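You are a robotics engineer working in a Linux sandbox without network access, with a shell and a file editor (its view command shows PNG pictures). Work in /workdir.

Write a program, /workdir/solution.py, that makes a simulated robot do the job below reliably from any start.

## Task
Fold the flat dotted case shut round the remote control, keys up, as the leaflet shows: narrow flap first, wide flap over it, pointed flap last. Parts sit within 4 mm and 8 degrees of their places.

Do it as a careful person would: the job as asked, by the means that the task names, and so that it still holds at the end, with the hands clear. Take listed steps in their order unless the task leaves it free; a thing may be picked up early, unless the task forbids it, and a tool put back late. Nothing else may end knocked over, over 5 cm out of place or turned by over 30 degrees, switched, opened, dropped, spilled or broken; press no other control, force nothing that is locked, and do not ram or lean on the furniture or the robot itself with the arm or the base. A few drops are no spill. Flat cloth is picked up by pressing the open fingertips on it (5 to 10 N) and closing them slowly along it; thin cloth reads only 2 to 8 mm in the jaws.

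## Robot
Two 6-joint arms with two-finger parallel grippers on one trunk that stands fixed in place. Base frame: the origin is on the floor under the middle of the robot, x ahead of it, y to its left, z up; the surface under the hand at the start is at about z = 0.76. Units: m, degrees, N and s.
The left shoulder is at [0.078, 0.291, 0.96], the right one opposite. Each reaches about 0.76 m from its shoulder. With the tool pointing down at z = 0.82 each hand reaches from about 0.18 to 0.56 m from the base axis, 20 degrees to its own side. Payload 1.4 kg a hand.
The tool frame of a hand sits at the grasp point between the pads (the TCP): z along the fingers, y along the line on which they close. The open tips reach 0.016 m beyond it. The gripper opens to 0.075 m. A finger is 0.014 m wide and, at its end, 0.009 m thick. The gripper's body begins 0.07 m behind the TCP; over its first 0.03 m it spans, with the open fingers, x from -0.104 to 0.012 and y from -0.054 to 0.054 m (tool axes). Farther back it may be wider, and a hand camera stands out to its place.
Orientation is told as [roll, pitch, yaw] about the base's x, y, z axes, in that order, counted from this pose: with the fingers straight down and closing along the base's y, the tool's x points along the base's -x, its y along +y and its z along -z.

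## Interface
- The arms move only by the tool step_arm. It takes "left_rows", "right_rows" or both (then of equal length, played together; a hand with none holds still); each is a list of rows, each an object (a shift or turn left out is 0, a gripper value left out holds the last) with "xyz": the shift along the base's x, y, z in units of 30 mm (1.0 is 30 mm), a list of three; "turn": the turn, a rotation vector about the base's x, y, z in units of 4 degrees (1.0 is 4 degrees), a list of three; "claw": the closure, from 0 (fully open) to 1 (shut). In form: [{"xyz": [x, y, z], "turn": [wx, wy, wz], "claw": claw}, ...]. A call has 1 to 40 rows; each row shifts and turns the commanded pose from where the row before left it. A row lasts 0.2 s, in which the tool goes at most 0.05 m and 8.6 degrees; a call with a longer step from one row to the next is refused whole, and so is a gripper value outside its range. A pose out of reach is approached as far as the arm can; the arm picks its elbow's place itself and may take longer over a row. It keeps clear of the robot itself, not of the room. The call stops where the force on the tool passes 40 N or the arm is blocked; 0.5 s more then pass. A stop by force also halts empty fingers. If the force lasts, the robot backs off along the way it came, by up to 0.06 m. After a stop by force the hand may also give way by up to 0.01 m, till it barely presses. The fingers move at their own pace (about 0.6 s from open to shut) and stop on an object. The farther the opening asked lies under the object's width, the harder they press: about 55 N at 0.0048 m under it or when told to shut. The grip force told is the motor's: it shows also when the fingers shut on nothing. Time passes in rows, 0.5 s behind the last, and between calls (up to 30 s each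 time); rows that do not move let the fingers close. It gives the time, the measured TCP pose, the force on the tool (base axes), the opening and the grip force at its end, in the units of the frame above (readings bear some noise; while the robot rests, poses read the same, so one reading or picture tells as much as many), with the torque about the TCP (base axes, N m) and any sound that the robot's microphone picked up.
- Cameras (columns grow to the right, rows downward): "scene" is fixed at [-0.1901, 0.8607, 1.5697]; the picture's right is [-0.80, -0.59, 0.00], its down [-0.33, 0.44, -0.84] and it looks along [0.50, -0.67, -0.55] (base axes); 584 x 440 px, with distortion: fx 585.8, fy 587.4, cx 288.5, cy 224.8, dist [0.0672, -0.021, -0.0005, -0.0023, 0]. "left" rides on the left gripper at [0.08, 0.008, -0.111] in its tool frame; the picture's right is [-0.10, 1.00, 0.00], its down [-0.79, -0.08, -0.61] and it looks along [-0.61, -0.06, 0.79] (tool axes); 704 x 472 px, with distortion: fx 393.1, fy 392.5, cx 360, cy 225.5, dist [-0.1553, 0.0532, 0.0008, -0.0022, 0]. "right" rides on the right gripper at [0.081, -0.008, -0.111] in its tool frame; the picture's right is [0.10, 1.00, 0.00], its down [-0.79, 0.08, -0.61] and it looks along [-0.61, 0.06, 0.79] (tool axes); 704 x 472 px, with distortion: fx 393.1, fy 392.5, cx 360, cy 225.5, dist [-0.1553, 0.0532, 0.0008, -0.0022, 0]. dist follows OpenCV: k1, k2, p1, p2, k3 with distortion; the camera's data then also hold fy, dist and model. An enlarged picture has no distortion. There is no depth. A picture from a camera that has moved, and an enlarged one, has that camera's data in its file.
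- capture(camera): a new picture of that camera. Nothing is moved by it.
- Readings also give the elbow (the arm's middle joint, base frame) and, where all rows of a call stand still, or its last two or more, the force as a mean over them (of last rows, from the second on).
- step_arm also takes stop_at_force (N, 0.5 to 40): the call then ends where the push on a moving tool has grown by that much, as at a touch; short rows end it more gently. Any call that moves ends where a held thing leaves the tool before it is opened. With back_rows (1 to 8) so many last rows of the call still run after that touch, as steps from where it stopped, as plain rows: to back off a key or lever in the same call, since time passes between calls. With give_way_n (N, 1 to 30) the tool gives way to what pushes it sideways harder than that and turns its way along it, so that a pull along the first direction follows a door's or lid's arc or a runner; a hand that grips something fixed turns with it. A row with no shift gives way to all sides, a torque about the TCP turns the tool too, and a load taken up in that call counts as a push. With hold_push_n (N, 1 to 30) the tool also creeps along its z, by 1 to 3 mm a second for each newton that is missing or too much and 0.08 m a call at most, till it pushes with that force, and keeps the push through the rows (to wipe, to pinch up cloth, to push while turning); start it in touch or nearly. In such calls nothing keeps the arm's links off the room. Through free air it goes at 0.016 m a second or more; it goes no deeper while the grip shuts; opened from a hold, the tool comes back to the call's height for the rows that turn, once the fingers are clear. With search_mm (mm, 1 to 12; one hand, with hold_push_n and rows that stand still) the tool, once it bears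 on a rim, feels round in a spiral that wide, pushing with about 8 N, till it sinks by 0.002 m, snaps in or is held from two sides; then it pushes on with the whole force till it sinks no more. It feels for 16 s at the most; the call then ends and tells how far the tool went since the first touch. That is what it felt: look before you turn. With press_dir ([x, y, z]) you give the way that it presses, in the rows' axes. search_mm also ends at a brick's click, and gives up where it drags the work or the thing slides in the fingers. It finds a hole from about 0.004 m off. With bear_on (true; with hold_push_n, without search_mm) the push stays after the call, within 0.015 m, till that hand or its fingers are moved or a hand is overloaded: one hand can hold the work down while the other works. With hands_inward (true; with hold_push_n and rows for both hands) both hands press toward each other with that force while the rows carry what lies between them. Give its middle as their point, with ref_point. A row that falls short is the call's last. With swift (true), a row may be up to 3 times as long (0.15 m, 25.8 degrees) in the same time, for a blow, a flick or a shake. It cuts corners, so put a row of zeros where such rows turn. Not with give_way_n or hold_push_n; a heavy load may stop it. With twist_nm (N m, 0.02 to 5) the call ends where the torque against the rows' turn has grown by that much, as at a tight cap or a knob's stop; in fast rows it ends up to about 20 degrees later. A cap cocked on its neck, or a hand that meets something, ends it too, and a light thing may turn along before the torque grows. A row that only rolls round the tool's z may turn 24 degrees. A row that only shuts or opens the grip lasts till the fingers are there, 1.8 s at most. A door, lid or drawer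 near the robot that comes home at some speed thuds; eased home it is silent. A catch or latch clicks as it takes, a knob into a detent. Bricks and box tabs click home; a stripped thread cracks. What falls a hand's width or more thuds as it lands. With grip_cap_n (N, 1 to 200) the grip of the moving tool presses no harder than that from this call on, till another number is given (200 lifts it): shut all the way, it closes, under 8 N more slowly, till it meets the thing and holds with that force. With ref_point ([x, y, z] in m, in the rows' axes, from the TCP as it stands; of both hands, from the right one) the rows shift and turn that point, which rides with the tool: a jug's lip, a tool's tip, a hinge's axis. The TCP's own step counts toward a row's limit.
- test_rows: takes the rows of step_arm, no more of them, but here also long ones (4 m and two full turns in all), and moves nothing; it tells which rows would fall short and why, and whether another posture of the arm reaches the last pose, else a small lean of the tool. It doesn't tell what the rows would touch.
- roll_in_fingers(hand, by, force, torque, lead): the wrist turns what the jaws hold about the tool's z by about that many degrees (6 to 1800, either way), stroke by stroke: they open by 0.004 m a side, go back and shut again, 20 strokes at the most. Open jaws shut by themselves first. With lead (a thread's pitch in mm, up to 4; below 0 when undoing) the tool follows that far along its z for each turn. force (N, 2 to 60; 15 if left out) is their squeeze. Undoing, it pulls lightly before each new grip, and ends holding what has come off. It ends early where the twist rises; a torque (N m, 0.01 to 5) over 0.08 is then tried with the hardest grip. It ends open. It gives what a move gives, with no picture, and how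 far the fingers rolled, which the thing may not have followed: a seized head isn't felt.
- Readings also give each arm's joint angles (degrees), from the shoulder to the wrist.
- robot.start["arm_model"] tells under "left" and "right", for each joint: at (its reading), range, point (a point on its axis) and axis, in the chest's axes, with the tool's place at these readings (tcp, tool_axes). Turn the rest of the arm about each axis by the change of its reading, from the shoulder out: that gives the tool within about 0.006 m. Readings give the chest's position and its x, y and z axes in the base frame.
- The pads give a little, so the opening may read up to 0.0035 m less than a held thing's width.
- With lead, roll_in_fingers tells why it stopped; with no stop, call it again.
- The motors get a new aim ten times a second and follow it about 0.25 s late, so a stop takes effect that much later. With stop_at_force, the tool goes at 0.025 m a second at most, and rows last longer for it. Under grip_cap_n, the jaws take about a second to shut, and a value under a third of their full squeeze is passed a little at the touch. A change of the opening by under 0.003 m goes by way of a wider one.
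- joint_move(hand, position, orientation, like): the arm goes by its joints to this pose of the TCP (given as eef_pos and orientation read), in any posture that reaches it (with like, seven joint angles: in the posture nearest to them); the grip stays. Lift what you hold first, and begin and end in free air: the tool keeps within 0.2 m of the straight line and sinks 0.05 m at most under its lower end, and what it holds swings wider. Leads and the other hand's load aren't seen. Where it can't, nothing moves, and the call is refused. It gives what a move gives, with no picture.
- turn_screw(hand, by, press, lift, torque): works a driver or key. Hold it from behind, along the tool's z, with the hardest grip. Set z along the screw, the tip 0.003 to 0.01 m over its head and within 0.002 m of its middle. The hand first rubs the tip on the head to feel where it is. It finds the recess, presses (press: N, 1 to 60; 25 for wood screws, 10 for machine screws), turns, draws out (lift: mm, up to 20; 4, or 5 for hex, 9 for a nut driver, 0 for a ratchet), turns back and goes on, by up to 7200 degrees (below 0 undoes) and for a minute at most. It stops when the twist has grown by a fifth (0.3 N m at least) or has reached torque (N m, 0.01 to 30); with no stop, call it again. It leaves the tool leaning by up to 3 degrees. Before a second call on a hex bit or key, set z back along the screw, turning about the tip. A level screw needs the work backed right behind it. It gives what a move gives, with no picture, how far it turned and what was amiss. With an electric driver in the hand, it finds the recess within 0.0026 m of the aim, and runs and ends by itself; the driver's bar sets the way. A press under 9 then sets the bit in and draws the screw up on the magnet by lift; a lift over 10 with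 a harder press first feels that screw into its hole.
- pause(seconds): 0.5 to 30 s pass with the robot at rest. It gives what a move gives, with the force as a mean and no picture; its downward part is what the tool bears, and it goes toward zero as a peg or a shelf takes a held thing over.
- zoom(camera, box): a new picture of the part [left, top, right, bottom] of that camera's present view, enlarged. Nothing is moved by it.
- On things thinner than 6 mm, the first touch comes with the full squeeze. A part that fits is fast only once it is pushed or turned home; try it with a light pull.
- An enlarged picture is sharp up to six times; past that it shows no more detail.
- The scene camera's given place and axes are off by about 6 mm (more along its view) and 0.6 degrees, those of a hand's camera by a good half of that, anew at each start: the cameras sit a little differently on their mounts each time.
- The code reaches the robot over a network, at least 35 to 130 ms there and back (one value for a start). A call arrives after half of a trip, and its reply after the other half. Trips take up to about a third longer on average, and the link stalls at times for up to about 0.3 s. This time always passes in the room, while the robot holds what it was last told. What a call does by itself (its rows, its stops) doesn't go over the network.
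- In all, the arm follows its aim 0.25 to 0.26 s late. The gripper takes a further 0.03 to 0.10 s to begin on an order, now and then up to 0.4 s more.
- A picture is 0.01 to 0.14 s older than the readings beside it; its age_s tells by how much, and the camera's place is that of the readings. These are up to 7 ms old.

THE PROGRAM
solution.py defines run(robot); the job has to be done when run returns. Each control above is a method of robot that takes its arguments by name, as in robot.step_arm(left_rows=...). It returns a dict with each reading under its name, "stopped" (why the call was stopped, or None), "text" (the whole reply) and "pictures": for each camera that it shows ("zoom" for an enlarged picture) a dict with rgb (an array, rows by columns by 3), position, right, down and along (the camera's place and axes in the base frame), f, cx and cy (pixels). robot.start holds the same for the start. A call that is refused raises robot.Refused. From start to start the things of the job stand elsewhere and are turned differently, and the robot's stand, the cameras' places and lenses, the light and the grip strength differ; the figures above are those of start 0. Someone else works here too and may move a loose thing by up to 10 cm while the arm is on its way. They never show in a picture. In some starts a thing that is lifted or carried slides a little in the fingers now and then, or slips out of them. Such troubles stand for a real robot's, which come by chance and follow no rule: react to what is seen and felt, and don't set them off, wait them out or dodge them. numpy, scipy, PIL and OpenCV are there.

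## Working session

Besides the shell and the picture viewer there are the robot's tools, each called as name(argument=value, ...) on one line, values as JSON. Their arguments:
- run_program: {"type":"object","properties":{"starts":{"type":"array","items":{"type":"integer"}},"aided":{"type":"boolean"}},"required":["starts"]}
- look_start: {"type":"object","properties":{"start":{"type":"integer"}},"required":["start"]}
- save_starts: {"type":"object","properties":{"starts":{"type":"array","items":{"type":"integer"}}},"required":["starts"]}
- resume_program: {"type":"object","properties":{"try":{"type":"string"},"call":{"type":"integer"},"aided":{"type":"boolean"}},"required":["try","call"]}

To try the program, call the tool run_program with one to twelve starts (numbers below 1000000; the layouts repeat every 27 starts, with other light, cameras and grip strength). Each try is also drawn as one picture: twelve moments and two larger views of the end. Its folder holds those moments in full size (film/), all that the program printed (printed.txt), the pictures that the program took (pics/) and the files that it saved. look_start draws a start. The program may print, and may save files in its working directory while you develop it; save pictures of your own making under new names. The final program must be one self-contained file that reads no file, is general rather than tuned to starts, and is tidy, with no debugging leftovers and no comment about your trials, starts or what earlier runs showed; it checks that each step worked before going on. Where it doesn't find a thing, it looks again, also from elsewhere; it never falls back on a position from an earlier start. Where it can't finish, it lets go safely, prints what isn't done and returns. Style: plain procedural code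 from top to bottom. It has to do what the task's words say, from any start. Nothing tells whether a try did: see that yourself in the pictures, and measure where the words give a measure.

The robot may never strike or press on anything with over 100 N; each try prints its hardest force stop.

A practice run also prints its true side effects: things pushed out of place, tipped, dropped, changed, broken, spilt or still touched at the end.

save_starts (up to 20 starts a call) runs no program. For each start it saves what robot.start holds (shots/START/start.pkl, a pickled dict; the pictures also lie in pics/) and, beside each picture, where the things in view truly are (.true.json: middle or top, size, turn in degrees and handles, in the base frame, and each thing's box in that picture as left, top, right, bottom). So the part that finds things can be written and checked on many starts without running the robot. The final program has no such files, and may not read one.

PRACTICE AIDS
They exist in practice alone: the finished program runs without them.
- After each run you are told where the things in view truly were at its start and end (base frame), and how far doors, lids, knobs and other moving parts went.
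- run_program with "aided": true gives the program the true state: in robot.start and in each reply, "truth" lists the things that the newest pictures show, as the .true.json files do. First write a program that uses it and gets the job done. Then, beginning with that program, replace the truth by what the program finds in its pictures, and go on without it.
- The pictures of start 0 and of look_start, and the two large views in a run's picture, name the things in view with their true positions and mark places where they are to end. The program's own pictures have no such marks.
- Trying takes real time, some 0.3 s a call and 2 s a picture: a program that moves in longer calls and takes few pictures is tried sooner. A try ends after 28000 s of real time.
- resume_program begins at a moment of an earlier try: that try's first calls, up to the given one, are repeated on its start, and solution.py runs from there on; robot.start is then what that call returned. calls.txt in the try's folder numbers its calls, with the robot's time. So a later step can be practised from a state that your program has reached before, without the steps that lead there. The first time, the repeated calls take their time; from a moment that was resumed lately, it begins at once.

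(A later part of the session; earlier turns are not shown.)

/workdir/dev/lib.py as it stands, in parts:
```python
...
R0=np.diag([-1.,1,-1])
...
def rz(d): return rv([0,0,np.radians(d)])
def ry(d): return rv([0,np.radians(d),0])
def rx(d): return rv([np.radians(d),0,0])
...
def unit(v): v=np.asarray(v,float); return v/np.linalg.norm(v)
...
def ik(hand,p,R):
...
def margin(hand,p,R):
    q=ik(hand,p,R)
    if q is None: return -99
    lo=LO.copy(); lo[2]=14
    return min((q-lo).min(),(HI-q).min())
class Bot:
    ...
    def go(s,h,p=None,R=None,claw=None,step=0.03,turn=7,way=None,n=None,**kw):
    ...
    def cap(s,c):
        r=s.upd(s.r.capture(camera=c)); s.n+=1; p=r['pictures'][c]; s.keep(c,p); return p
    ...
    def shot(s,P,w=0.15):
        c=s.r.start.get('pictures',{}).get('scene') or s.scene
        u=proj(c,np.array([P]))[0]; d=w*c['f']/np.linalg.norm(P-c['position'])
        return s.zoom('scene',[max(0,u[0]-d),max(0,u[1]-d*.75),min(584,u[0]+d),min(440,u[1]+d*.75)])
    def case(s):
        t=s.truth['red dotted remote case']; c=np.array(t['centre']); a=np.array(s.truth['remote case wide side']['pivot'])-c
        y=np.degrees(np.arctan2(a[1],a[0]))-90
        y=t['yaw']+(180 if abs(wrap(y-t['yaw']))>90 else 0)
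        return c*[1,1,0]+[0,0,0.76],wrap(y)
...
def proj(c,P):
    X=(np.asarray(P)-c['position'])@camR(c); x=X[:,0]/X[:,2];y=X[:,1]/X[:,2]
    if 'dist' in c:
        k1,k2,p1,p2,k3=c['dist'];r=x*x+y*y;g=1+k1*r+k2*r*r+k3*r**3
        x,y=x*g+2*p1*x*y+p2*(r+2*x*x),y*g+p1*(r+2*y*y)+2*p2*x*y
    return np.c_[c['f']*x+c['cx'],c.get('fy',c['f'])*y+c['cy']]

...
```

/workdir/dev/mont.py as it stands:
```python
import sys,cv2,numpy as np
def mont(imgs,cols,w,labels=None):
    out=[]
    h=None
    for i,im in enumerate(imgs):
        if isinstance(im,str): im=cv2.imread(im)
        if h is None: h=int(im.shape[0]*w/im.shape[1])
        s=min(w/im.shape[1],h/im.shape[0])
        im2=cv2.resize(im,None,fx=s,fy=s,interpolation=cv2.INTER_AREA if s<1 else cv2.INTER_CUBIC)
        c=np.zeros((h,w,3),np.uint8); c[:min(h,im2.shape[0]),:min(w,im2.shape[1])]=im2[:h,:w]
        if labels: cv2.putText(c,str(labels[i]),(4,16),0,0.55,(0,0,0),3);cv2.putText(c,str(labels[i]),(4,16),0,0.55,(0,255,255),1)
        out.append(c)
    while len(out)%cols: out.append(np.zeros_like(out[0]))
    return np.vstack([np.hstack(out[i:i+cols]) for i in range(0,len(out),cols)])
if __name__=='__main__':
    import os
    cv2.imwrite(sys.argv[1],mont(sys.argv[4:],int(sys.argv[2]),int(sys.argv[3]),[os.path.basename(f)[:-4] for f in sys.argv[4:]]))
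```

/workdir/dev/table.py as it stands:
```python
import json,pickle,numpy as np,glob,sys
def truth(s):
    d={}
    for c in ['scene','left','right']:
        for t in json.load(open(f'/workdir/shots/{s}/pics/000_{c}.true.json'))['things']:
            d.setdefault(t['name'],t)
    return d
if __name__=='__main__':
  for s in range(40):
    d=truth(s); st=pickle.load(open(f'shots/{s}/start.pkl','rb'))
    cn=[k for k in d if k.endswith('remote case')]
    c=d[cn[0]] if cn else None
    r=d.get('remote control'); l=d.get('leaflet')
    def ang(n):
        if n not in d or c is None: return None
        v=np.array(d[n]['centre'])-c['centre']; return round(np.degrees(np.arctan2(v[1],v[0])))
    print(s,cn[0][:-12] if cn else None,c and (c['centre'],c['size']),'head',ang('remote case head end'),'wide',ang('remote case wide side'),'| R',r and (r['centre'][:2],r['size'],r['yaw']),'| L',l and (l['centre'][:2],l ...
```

```bash
cd /workdir; d=$(ls -d runs/* | tail -1); echo $d; cat $d/log.txt | cut -c1-300
```

```text
runs/011_start5
40 73.0 112.0
#14 N 13.7 13.9 W 7.5 14.1 H 13.8 13.9 S 14.0 c 431,105,762 -68 t0 r 429,109,772 22 t0 | 282,-297,950 F 1,1,1 w 56
[0.431 0.105 0.76 ] -68.0
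#16 N 13.7 13.9 W 7.5 14.1 H 13.8 13.9 S 14.0 c 431,105,762 -68 t0 r 429,109,772 22 t0 | 317,55,780 F -1,0,3 w 0
#17 N 9.8 16.3 W 5.1 14.0 H 13.2 13.9 S 14.0 c 434,106,762 -68 t0 r 431,109,772 22 t0 | 324,59,780 F -5,-1,4 w 0
15 #18 N -0.0 25.6 W 3.1 14.0 H 12.8 13.9 S 14.0 c 436,106,762 -68 t0 r 433,110,772 22 t0 | 341,69,784 F -2,1,0 w 0
25 #19 N -0.0 29.4 W 2.1 14.0 H 12.7 13.9 S 14.0 c 437,106,762 -68 t0 r 434,110,772 22 t0 | 343,71,787 F -1,-1,-0 w 0
35 #20 N 0.0 41.5 W 1.6 13.9 H 12.7 13.9 S 14.0 c 437,107,762 -68 t0 r 435,110,772 21 t0 | 348,74,794 F -1,0,-0 w 0
45 #21 N 0.1 52.6 W 1.5 13.9 H 12.6 13.9 S 14.0 c 437,107,762 -68 t0 r 435,110,772 21 t0 | 354,76,801 F -0,-1,-1 w 0
55 #22 N 0.4 66.2 W 1.5 13.9 H 12.6 13.9 S 14.0 c 437,107,762 -68 t0 r 435,110,772 21 t0 | 361,80,808 F -0,0,-2 w 0
65 #23 N 0.4 80.9 W 1.5 13.8 H 12.6 13.8 S 14.0 c 437,107,762 -68 t0 r 435,110,772 21 t0 | 368,83,813 F -0,0,-1 w 0
75 #24 N 1.2 94.9 W 1.4 13.8 H 12.6 13.8 S 14.0 c 437,107,762 -68 t0 r 435,110,772 21 t0 | 377,86,818 F -1,-0,0 w 0
85 #25 N 1.2 100.3 W 1.4 13.8 H 12.5 13.8 S 13.9 c 437,107,762 -68 t0 r 435,110,772 21 t0 | 387,89,822 F -1,-0,-0 w 0
95 #26 N 1.2 101.1 W 1.4 13.8 H 12.5 13.8 S 13.9 c 437,107,762 -68 t0 r 435,110,772 21 t0 | 396,90,826 F -1,2,-0 w 0
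#28 N -0.4 65.7 W 1.3 13.8 H 12.5 13.8 S 13.9 c 437,107,762 -68 t0 r 435,110,772 21 t0 | 346,69,818 F 1,-1,-1 w 0
#29 N -0.4 65.7 W 1.3 13.8 H 12.5 13.8 S 13.9 c 437,107,762 -68 t0 r 435,110,772 21 t0 | 345,69,818 F 1,-1,0 w 0
```

```bash
cd /workdir
cat > dev/top.py <<'E'
import sys; sys.path.insert(0,'/workdir/dev')
from lib import *; from table import truth; from mont import mont
def top(c,x0=0.1,x1=0.85,y0=-0.5,y1=0.5,res=0.002,z=0.76):
    xs=np.arange(x1,x0,-res); ys=np.arange(y1,y0,-res); X,Y=np.meshgrid(xs,ys,indexing='ij')
    u=proj(c,np.c_[X.ravel(),Y.ravel(),np.full(X.size,z)]).astype(np.float32).reshape(*X.shape,2)
    return cv2.remap(c['rgb'][:,:,::-1].copy(),u[...,0],u[...,1],cv2.INTER_LINEAR)
if __name__=='__main__':
    ims=[]
    for s in range(27):
        st=pickle.load(open(f'shots/{s}/start.pkl','rb')); im=top(st['pictures']['scene'])
        px=lambda x,y:(int((0.5-y)/0.002),int((0.85-x)/0.002))
        for x in np.arange(0.2,0.8,0.1):
            for y in np.arange(-0.4,0.5,0.1): cv2.circle(im,px(x,y),2,(0,255,0),-1)
        cv2.circle(im,px(0.4,0),6,(0,255,255),2)
        for yy in(.3,-.3): cv2.circle(im,px(0.06,yy),245,(0,255,255),1)
        ims.append(im)
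    cv2.imwrite('pics/a.png',mont(ims,6,330,list(range(27))))
E
python3 dev/top.py
```

```text
(no output)
```

View /workdir/pics/a.png

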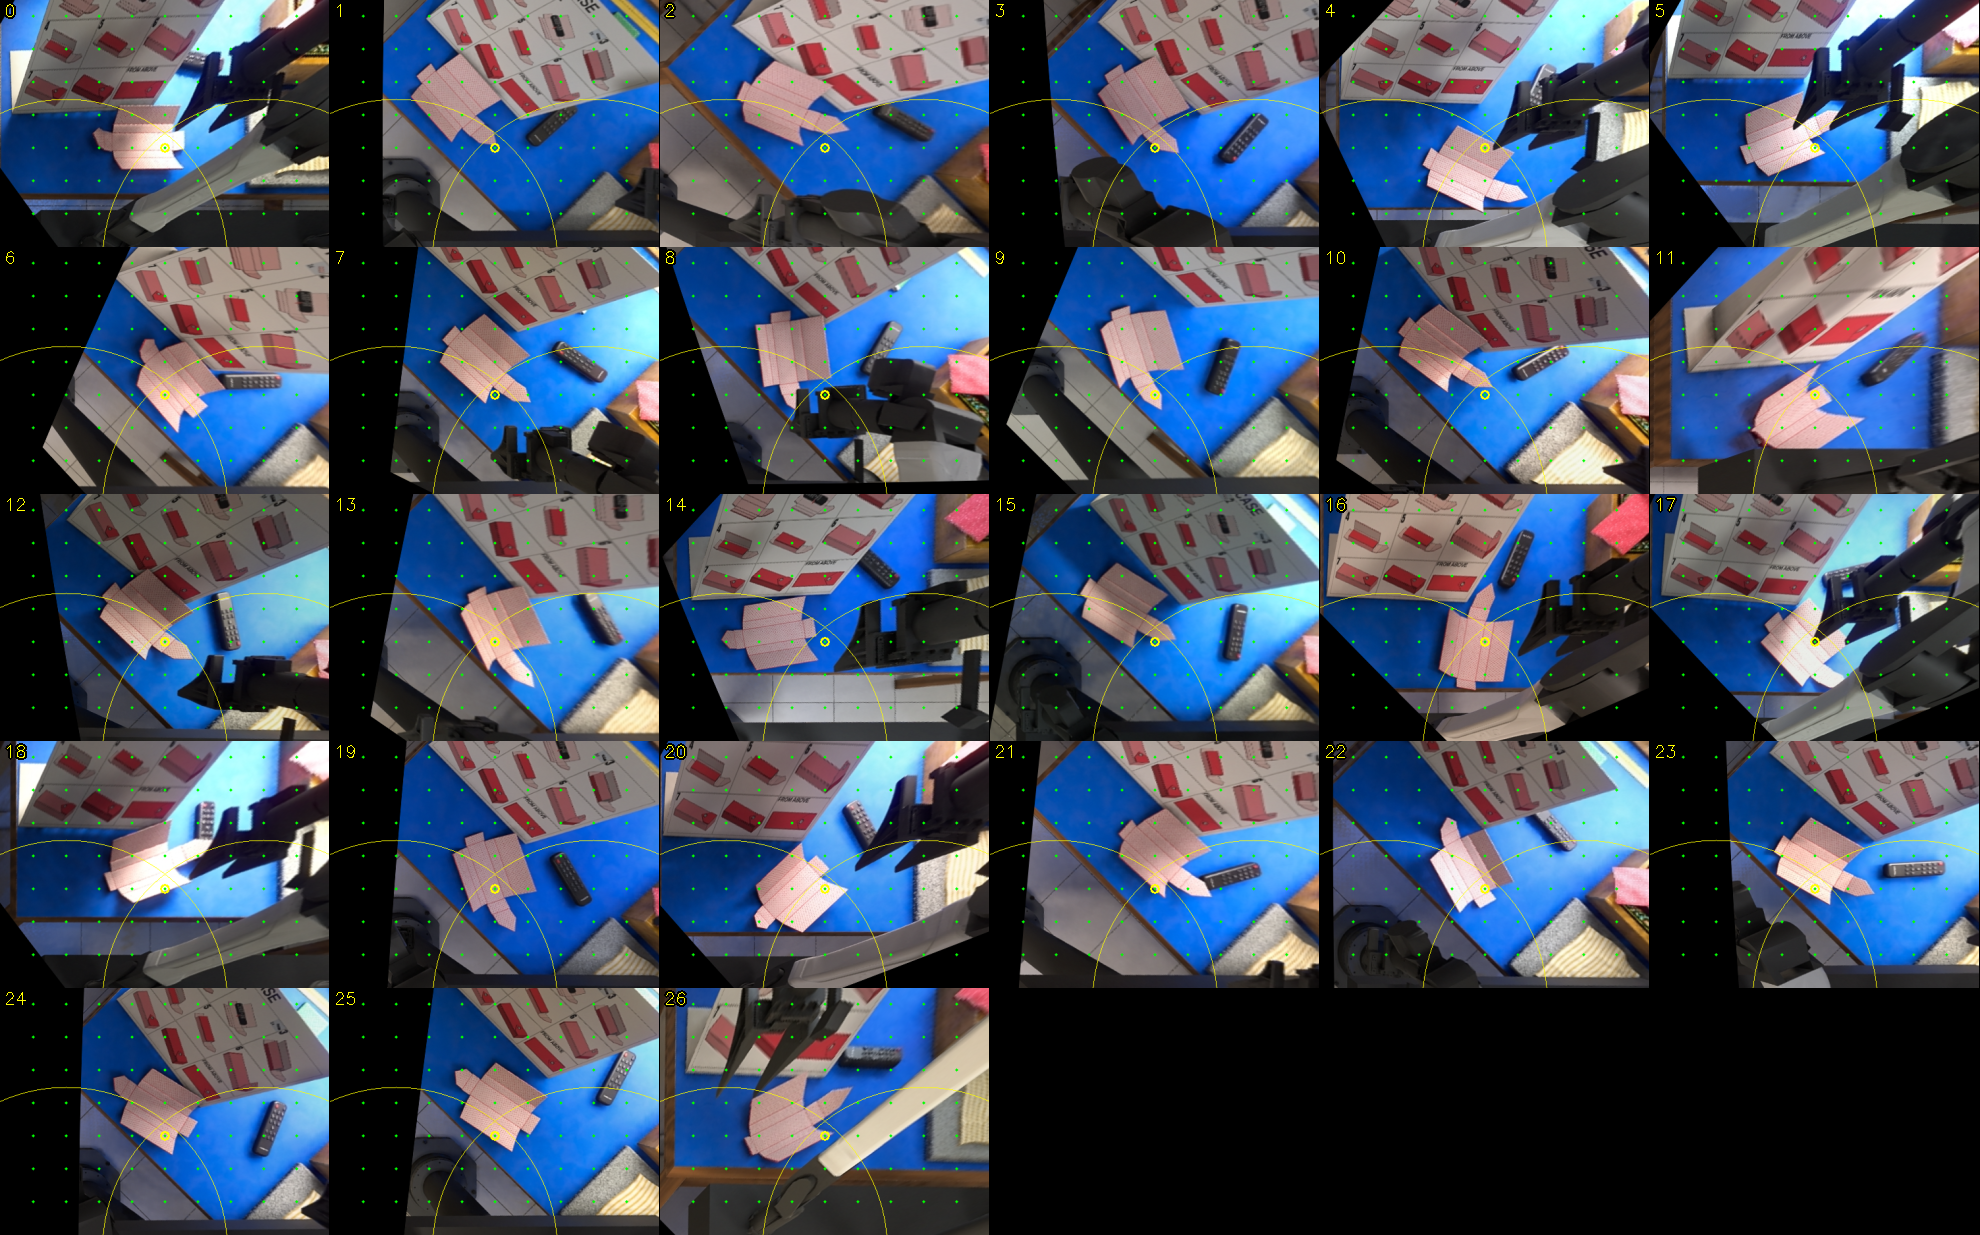

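```bash
cd /workdir; cat > solution.py <<'E'
import sys; sys.path.insert(0,'/workdir/dev')
from lib import *
def run(robot):
    b=Bot(robot); rng=np.random.default_rng(1)
    C,cy=b.case()
    b.go('left',[0.25,0.42,1.0]); b.go('right',[0.25,-0.42,1.0]); b.cap('scene'); b.shot(C,0.2)
    for h,s in(('left',1),('right',-1)):
        k=0
        while k<14:
            az=np.degrees(np.arctan2(C[1]-0.3*s,C[0]-0.06))
            R=rz(az+rng.uniform(-70,70))@rx(rng.uniform(-20,20))@ry(rng.uniform(-25,10))@R0
            d=rng.uniform(0.2,0.33)
            look=unit(R@[-0.42,0,0.9]); P=C+[rng.uniform(-.03,.03),rng.uniform(-.03,.03),0]-d*look-R@[0.08,0,-0.111]
            cam=P+R@[0.08,0,-0.111]
            if margin(h,P,R)<12 or cam[0]<0.23 or P[0]>0.43: continue
            k+=1
            b.go(h,P,R,claw=k%2,step=0.04); b.go(h,n=1); b.cap(h)
        b.go(h,[0.25,0.42*s,1.0],R0)
E
```

```text
(no output)
```

run_program(starts=[16,20,44], aided=true)

```text
start 16: the program ran to its end; ended at 102 s after 90 calls; force stops 0; side effects: none; picture: runs/012_start16/film.png
truly, at the start (base frame, m): red dotted remote case middle [0.377, 0.055, 0.762], turned -10.0 degrees; remote control middle [0.645, -0.074, 0.769], turned 67.0 degrees; remote case narrow flap middle [0.365, -0.014, 0.777], turned to 13.9 degrees (shut 90.0, open 0.0); remote case short end middle [0.272, 0.073, 0.765], turned to 14.0 degrees (shut 90.0, open 0.0); remote case narrow side middle [0.37, 0.017, 0.764], turned to 13.1 degrees (shut 90.0, open 0.0); remote case wide flap middle [0.391, 0.132, 0.78], turned to 13.9 degrees (shut 90.0, open 0.0); remote case wide side middle [0.384, 0.094, 0.765], turned to 12.7 degrees (shut 90.0, open 0.0); remote case head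 end middle [0.483, 0.036, 0.765], turned to 13.5 degrees (shut 90.0, open 0.0); remote case pointed flap middle [0.52, 0.029, 0.78], turned to 14.0 degrees (shut 90.0, open 0.0); yellow striped lining middle [0.43, -0.444, 0.78]; pressing board middle [0.425, -0.44, 0.768], turned -90.0 degrees; leaflet middle [0.626, 0.275, 0.893], turned -93.0 degrees
truly, at the end (base frame, m): red dotted remote case middle [0.377, 0.055, 0.762], turned -10.0 degrees; remote control middle [0.645, -0.074, 0.769], turned 67.0 degrees; yellow striped lining middle [0.43, -0.444, 0.78]; pressing board middle [0.425, -0.44, 0.768], turned -90.0 degrees; remote case wide flap middle [0.391, 0.132, 0.78], turned to 13.9 degrees (shut 90.0, open 0.0); remote case short end middle [0.272, 0.073, 0.765], turned to 14.0 degrees (shut 90.0, open 0.0); remote case wide side middle [0.384, 0.094, 0.765], turned to 12.7 degrees (shut 90.0, open 0.0); leaflet middle [0.626, 0.275, 0.893], turned -93.0 degrees; bed latch middle [0.603, -0.629, 0.83], turned to 0.0 degrees (shut 0.0, open 90.0)
truly, parts that move: remote case narrow flap turns from 90 (shut) to 0 (open) degrees: 13.9 at the start, 13.9 to 13.9 on the way, 13.9 at the end; remote case short end turns from 90 (shut) to 0 (open) degrees: 14 at the start, 14 to 14 on the way, 14 at the end; remote case narrow side turns from 90 (shut) to 0 (open) degrees: 13.1 at the start, 13.1 to 13.1 on the way, 13.1 at the end; remote case wide flap turns from 90 (shut) to 0 (open) degrees: 13.9 at the start, 13.9 to 13.9 on the way, 13.9 at the end; remote case wide side turns from 90 (shut) to 0 (open) degrees: 12.7 at the start, 12.7 to 12.7 on the way, 12.7 at the end; remote case head end turns from 90 (shut) to 0 (open) degrees: 13.5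 at the start, 13.5 to 13.5 on the way, 13.5 at the end; remote case pointed flap turns from 90 (shut) to 0 (open) degrees: 14 at the start, 14 to 14 on the way, 14 at the end; bed latch turns from 0 (shut) to 90 (open) degrees: 0 at the start, 0 to 0 on the way, 0 at the end

start 20: the program ran to its end; ended at 102 s after 90 calls; force stops 0; side effects: none; picture: runs/012_start20/film.png
truly, at the start (base frame, m): red dotted remote case middle [0.384, 0.105, 0.762], turned 133.0 degrees; remote control middle [0.565, -0.102, 0.769], turned -61.0 degrees; remote case pointed flap middle [0.284, 0.211, 0.78], turned to 14.0 degrees (shut 90.0, open 0.0); remote case head end middle [0.31, 0.184, 0.765], turned to 13.5 degrees (shut 90.0, open 0.0); remote case wide flap middle [0.327, 0.052, 0.78], turned to 13.9 degrees (shut 90.0, open 0.0); yellow striped lining middle [0.43, -0.444, 0.78]; remote case wide side middle [0.355, 0.078, 0.765], turned to 12.7 degrees (shut 90.0, open 0.0); pressing board middle [0.425, -0.44, 0.768], turned -90.0 degrees; remote case narrow flap middle [0.435, 0.153, 0.777], turned to 13.9 degrees (shut 90.0, open 0.0); remote case narrow side middle [0.412, 0.132, 0.764], turned to 13.1 degrees (shut 90.0, open 0.0); remote case short end middle [0.457, 0.028, 0.765], turned to 14.0 degrees (shut 90.0, open 0.0); leaflet middle [0.638, 0.279, 0.893], turned -93.0 degrees; bed latch middle [0.603, -0.629, 0.83], turned to 0.0 degrees (shut 0.0, open 90.0); needle bar middle [0.697, -0.39, 0.955], slid to 0.0 (shut -0.001, open 0.028); presser foot middle [0.711, -0.39, 0.896], slid to 0.0022 (shut 0.0, open 0.011)
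truly, at the end (base frame, m): red dotted remote case middle [0.384, 0.105, 0.762], turned 133.0 degrees; remote control middle [0.565, -0.102, 0.769], turned -61.0 degrees; yellow striped lining middle [0.43, -0.444, 0.78]; pressing board middle [0.425, -0.44, 0.768], turned -90.0 degrees; remote case pointed flap middle [0.284, 0.211, 0.78], turned to 14.0 degrees (shut 90.0, open 0.0); remote case head end middle [0.31, 0.184, 0.765], turned to 13.5 degrees (shut 90.0, open 0.0); remote case narrow flap middle [0.435, 0.153, 0.777], turned to 13.9 degrees (shut 90.0, open 0.0); remote case narrow side middle [0.412, 0.132, 0.764], turned to 13.1 degrees (shut 90.0, open 0.0); remote case wide side middle [0.355, 0.078, 0.765], turned to 12.7 degrees (shut 90.0, open 0.0); leaflet middle [0.638, 0.279, 0.893], turned -93.0 degrees; remote case wide flap middle [0.327, 0.052, 0.78], turned to 13.9 degrees (shut 90.0, open 0.0)
truly, parts that move: remote case pointed flap turns from 90 (shut) to 0 (open) degrees: 14 at the start, 14 to 14 on the way, 14 at the end; remote case head end turns from 90 (shut) to 0 (open) degrees: 13.5 at the start, 13.5 to 13.5 on the way, 13.5 at the end; remote case wide flap turns from 90 (shut) to 0 (open) degrees: 13.9 at the start, 13.9 to 13.9 on the way, 13.9 at the end; remote case wide side turns from 90 (shut) to 0 (open) degrees: 12.7 at the start, 12.7 to 12.7 on the way, 12.7 at the end; remote case narrow flap turns from 90 (shut) to 0 (open) degrees: 13.9 at the start, 13.9 to 13.9 on the way, 13.9 at the end; remote case narrow side turns from 90 (shut) to 0 (open) degrees: 13.1 at the start, 13.1 to 13.1 on the way, 13.1 at the end; remote case short end turns from 90 (shut) to 0 (open) degrees: 14 at the start, 14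 to 14 on the way, 14 at the end; bed latch turns from 0 (shut) to 90 (open) degrees: 0 at the start, 0 to 0 on the way, 0 at the end

start 44: the program ran to its end; ended at 103 s after 90 calls; force stops 0; side effects: none; picture: runs/012_start44/film.png
truly, at the start (base frame, m): red dotted remote case middle [0.397, 0.051, 0.762], turned -137.0 degrees; remote control middle [0.621, -0.111, 0.769], turned 14.0 degrees; remote case pointed flap middle [0.291, -0.05, 0.78], turned to 14.0 degrees (shut 90.0, open 0.0); remote case head end middle [0.318, -0.024, 0.765], turned to 13.5 degrees (shut 90.0, open 0.0); remote case wide flap middle [0.45, -0.006, 0.78], turned to 13.9 degrees (shut 90.0, open 0.0); remote case wide side middle [0.424, 0.021, 0.765], turned to 12.7 degrees (shut 90.0, open 0.0); remote case narrow side middle [0.37, 0.078, 0.764], turned to 13.1 degrees (shut 90.0, open 0.0); remote case narrow flap middle [0.349, 0.101, 0.777], turned to 13.9 degrees (shut 90.0, open 0.0); yellow striped lining middle [0.43, -0.444, 0.78]; pressing board middle [0.425, -0.44, 0.768], turned -90.0 degrees; remote case short end middle [0.474, 0.124, 0.765], turned to 14.0 degrees (shut 90.0, open 0.0); leaflet middle [0.637, 0.254, 0.893], turned -93.0 degrees
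truly, at the end (base frame, m): red dotted remote case middle [0.397, 0.051, 0.762], turned -137.0 degrees; remote control middle [0.621, -0.111, 0.769], turned 14.0 degrees; yellow striped lining middle [0.43, -0.444, 0.78]; pressing board middle [0.425, -0.44, 0.768], turned -90.0 degrees; remote case narrow flap middle [0.349, 0.101, 0.777], turned to 13.9 degrees (shut 90.0, open 0.0); remote case narrow side middle [0.37, 0.078, 0.764], turned to 13.1 degrees (shut 90.0, open 0.0); remote case pointed flap middle [0.291, -0.05, 0.78], turned to 14.0 degrees (shut 90.0, open 0.0); remote case short end middle [0.474, 0.124, 0.765], turned to 14.0 degrees (shut 90.0, open 0.0); leaflet middle [0.637, 0.254, 0.893], turned -93.0 degrees; bed latch middle [0.603, -0.629, 0.83], turned to 0.0 degrees (shut 0.0, open 90.0)
truly, parts that move: remote case pointed flap turns from 90 (shut) to 0 (open) degrees: 14 at the start, 14 to 14 on the way, 14 at the end; remote case head end turns from 90 (shut) to 0 (open) degrees: 13.5 at the start, 13.5 to 13.5 on the way, 13.5 at the end; remote case wide flap turns from 90 (shut) to 0 (open) degrees: 13.9 at the start, 13.9 to 13.9 on the way, 13.9 at the end; remote case wide side turns from 90 (shut) to 0 (open) degrees: 12.7 at the start, 12.7 to 12.7 on the way, 12.7 at the end; remote case narrow side turns from 90 (shut) to 0 (open) degrees: 13.1 at the start, 13.1 to 13.1 on the way, 13.1 at the end; remote case narrow flap turns from 90 (shut) to 0 (open) degrees: 13.9 at the start, 13.9 to 13.9 on the way, 13.9 at the end; remote case short end turns from 90 (shut) to 0 (open) degrees: 14 at the start, 14 to 14 on the way, 14 at the end; bed latch turns from 0 (shut) to 90 (open) degrees: 0 at the start, 0 to 0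 on the way, 0 at the end
```

```bash
cd /workdir; ls -d runs/* | tail -3; cat runs/01[234]*/log.txt; python3 dev/mont.py pics/a.png 5 390 $(for d in $(ls -d runs/* | tail -3); do ls $d/pics/*.png | grep -v /000_ | awk 'NR%6==2'; done)
```

```text
runs/012_start16
runs/012_start20
runs/012_start44
```

View /workdir/pics/a.png

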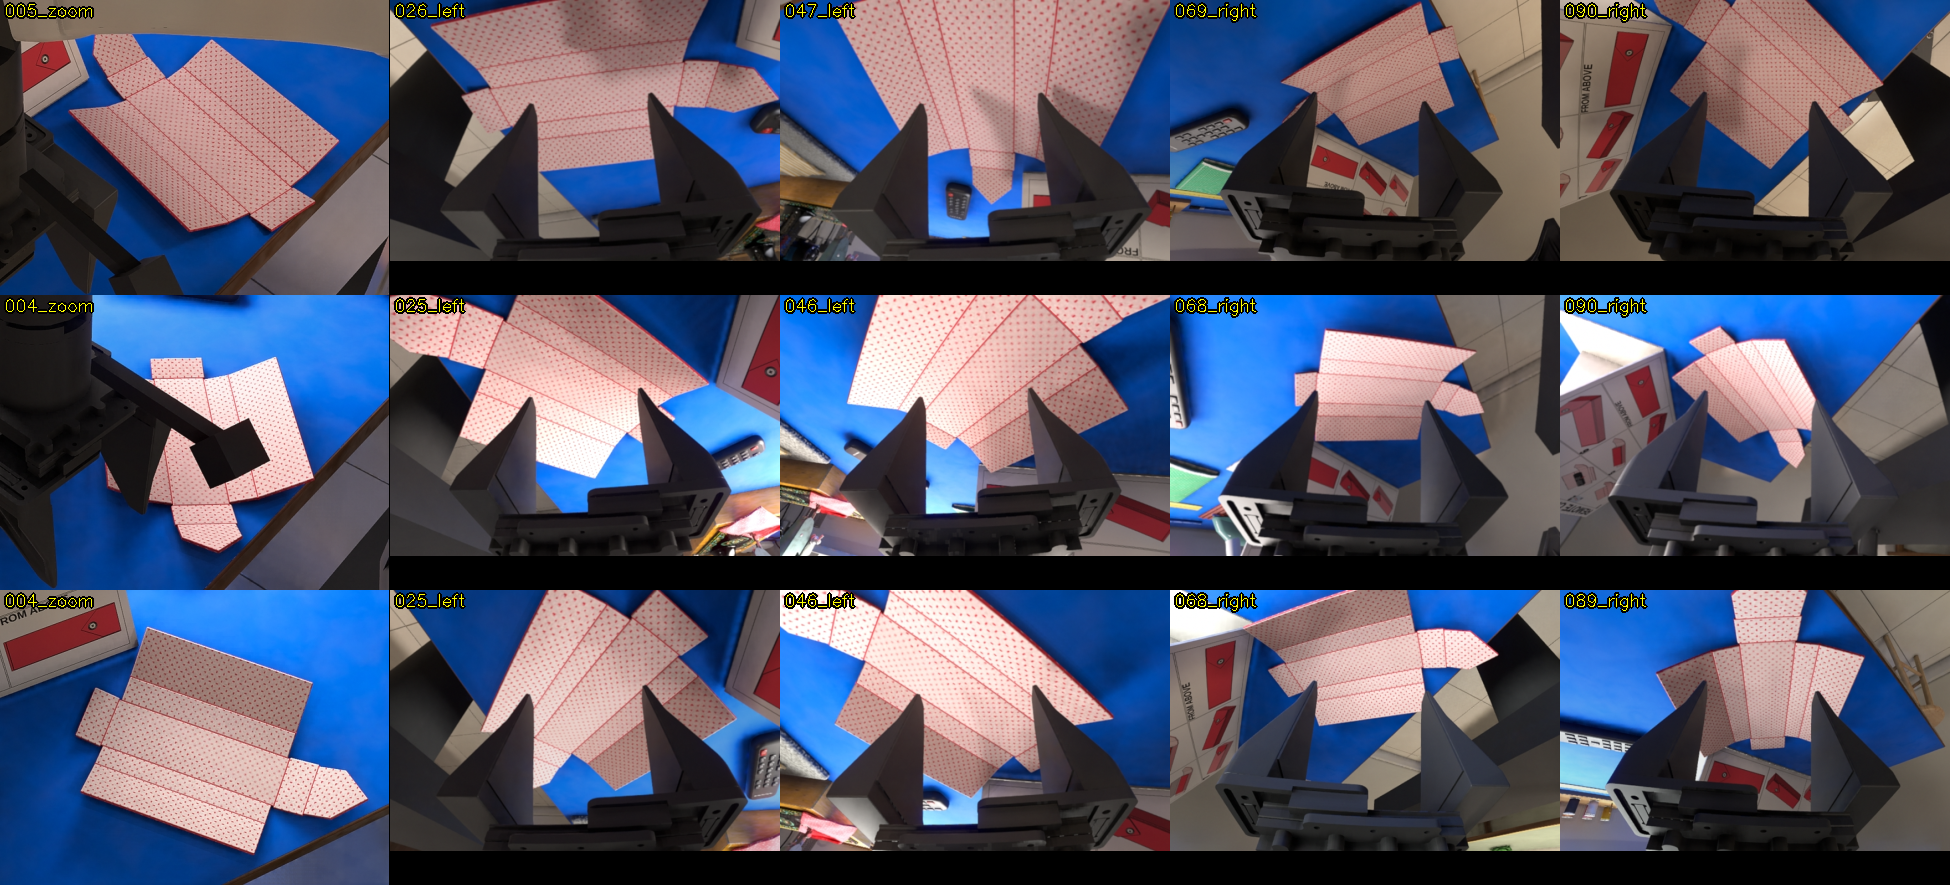

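```bash
cd /workdir; python3 - <<'E'
import sys; sys.path.insert(0,'dev')
from lib import *
import glob
# pivots from truth, averaged over all starts
from table import truth
acc={}
for s in range(40):
    d=truth(s); C=np.array(d['red dotted remote case']['centre'])
    for n in['narrow side','narrow flap','wide side','wide flap','head end','pointed flap','short end']:
        t=d.get('remote case '+n)
        if t:
            acc.setdefault(n,[]).append([np.linalg.norm((np.array(t['pivot'])-C)[:2]),t['pivot'][2],np.linalg.norm((np.array(t['centre'])-C)[:2]),t['centre'][2],t['now']])
for n,a in acc.items(): print(n,np.mean(a,0).round(5),len(a))
a=cv2.imread('runs/012_start44/pics/025_left.png'); b=cv2.imread('runs/012_start44/pics/004_zoom.png')
cv2.imwrite('pics/a.png',np.hstack([cv2.resize(a[0:250,300:620],None,fx=3,fy=3,interpolation=cv2.INTER_CUBIC),cv2.resize(b[170:420,300:584],None,fx=3,fy=3,interpolation=cv2.INTER_CUBIC)]))
E
```

```text
narrow side [ 0.027   0.762   0.0385  0.7643 13.3344] 32
narrow flap [ 0.0497  0.767   0.0694  0.7773 13.9278] 36
wide side [ 0.0271  0.762   0.0403  0.765  13.0571] 28
wide flap [ 0.0535  0.768   0.0781  0.7803 13.9345] 29
head end [ 0.0931  0.762   0.1082  0.765  13.6484] 31
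pointed flap [ 0.1233  0.769   0.1453  0.7803 14.    ] 33
short end [ 0.093   0.762   0.1065  0.765  14.    ] 25
```

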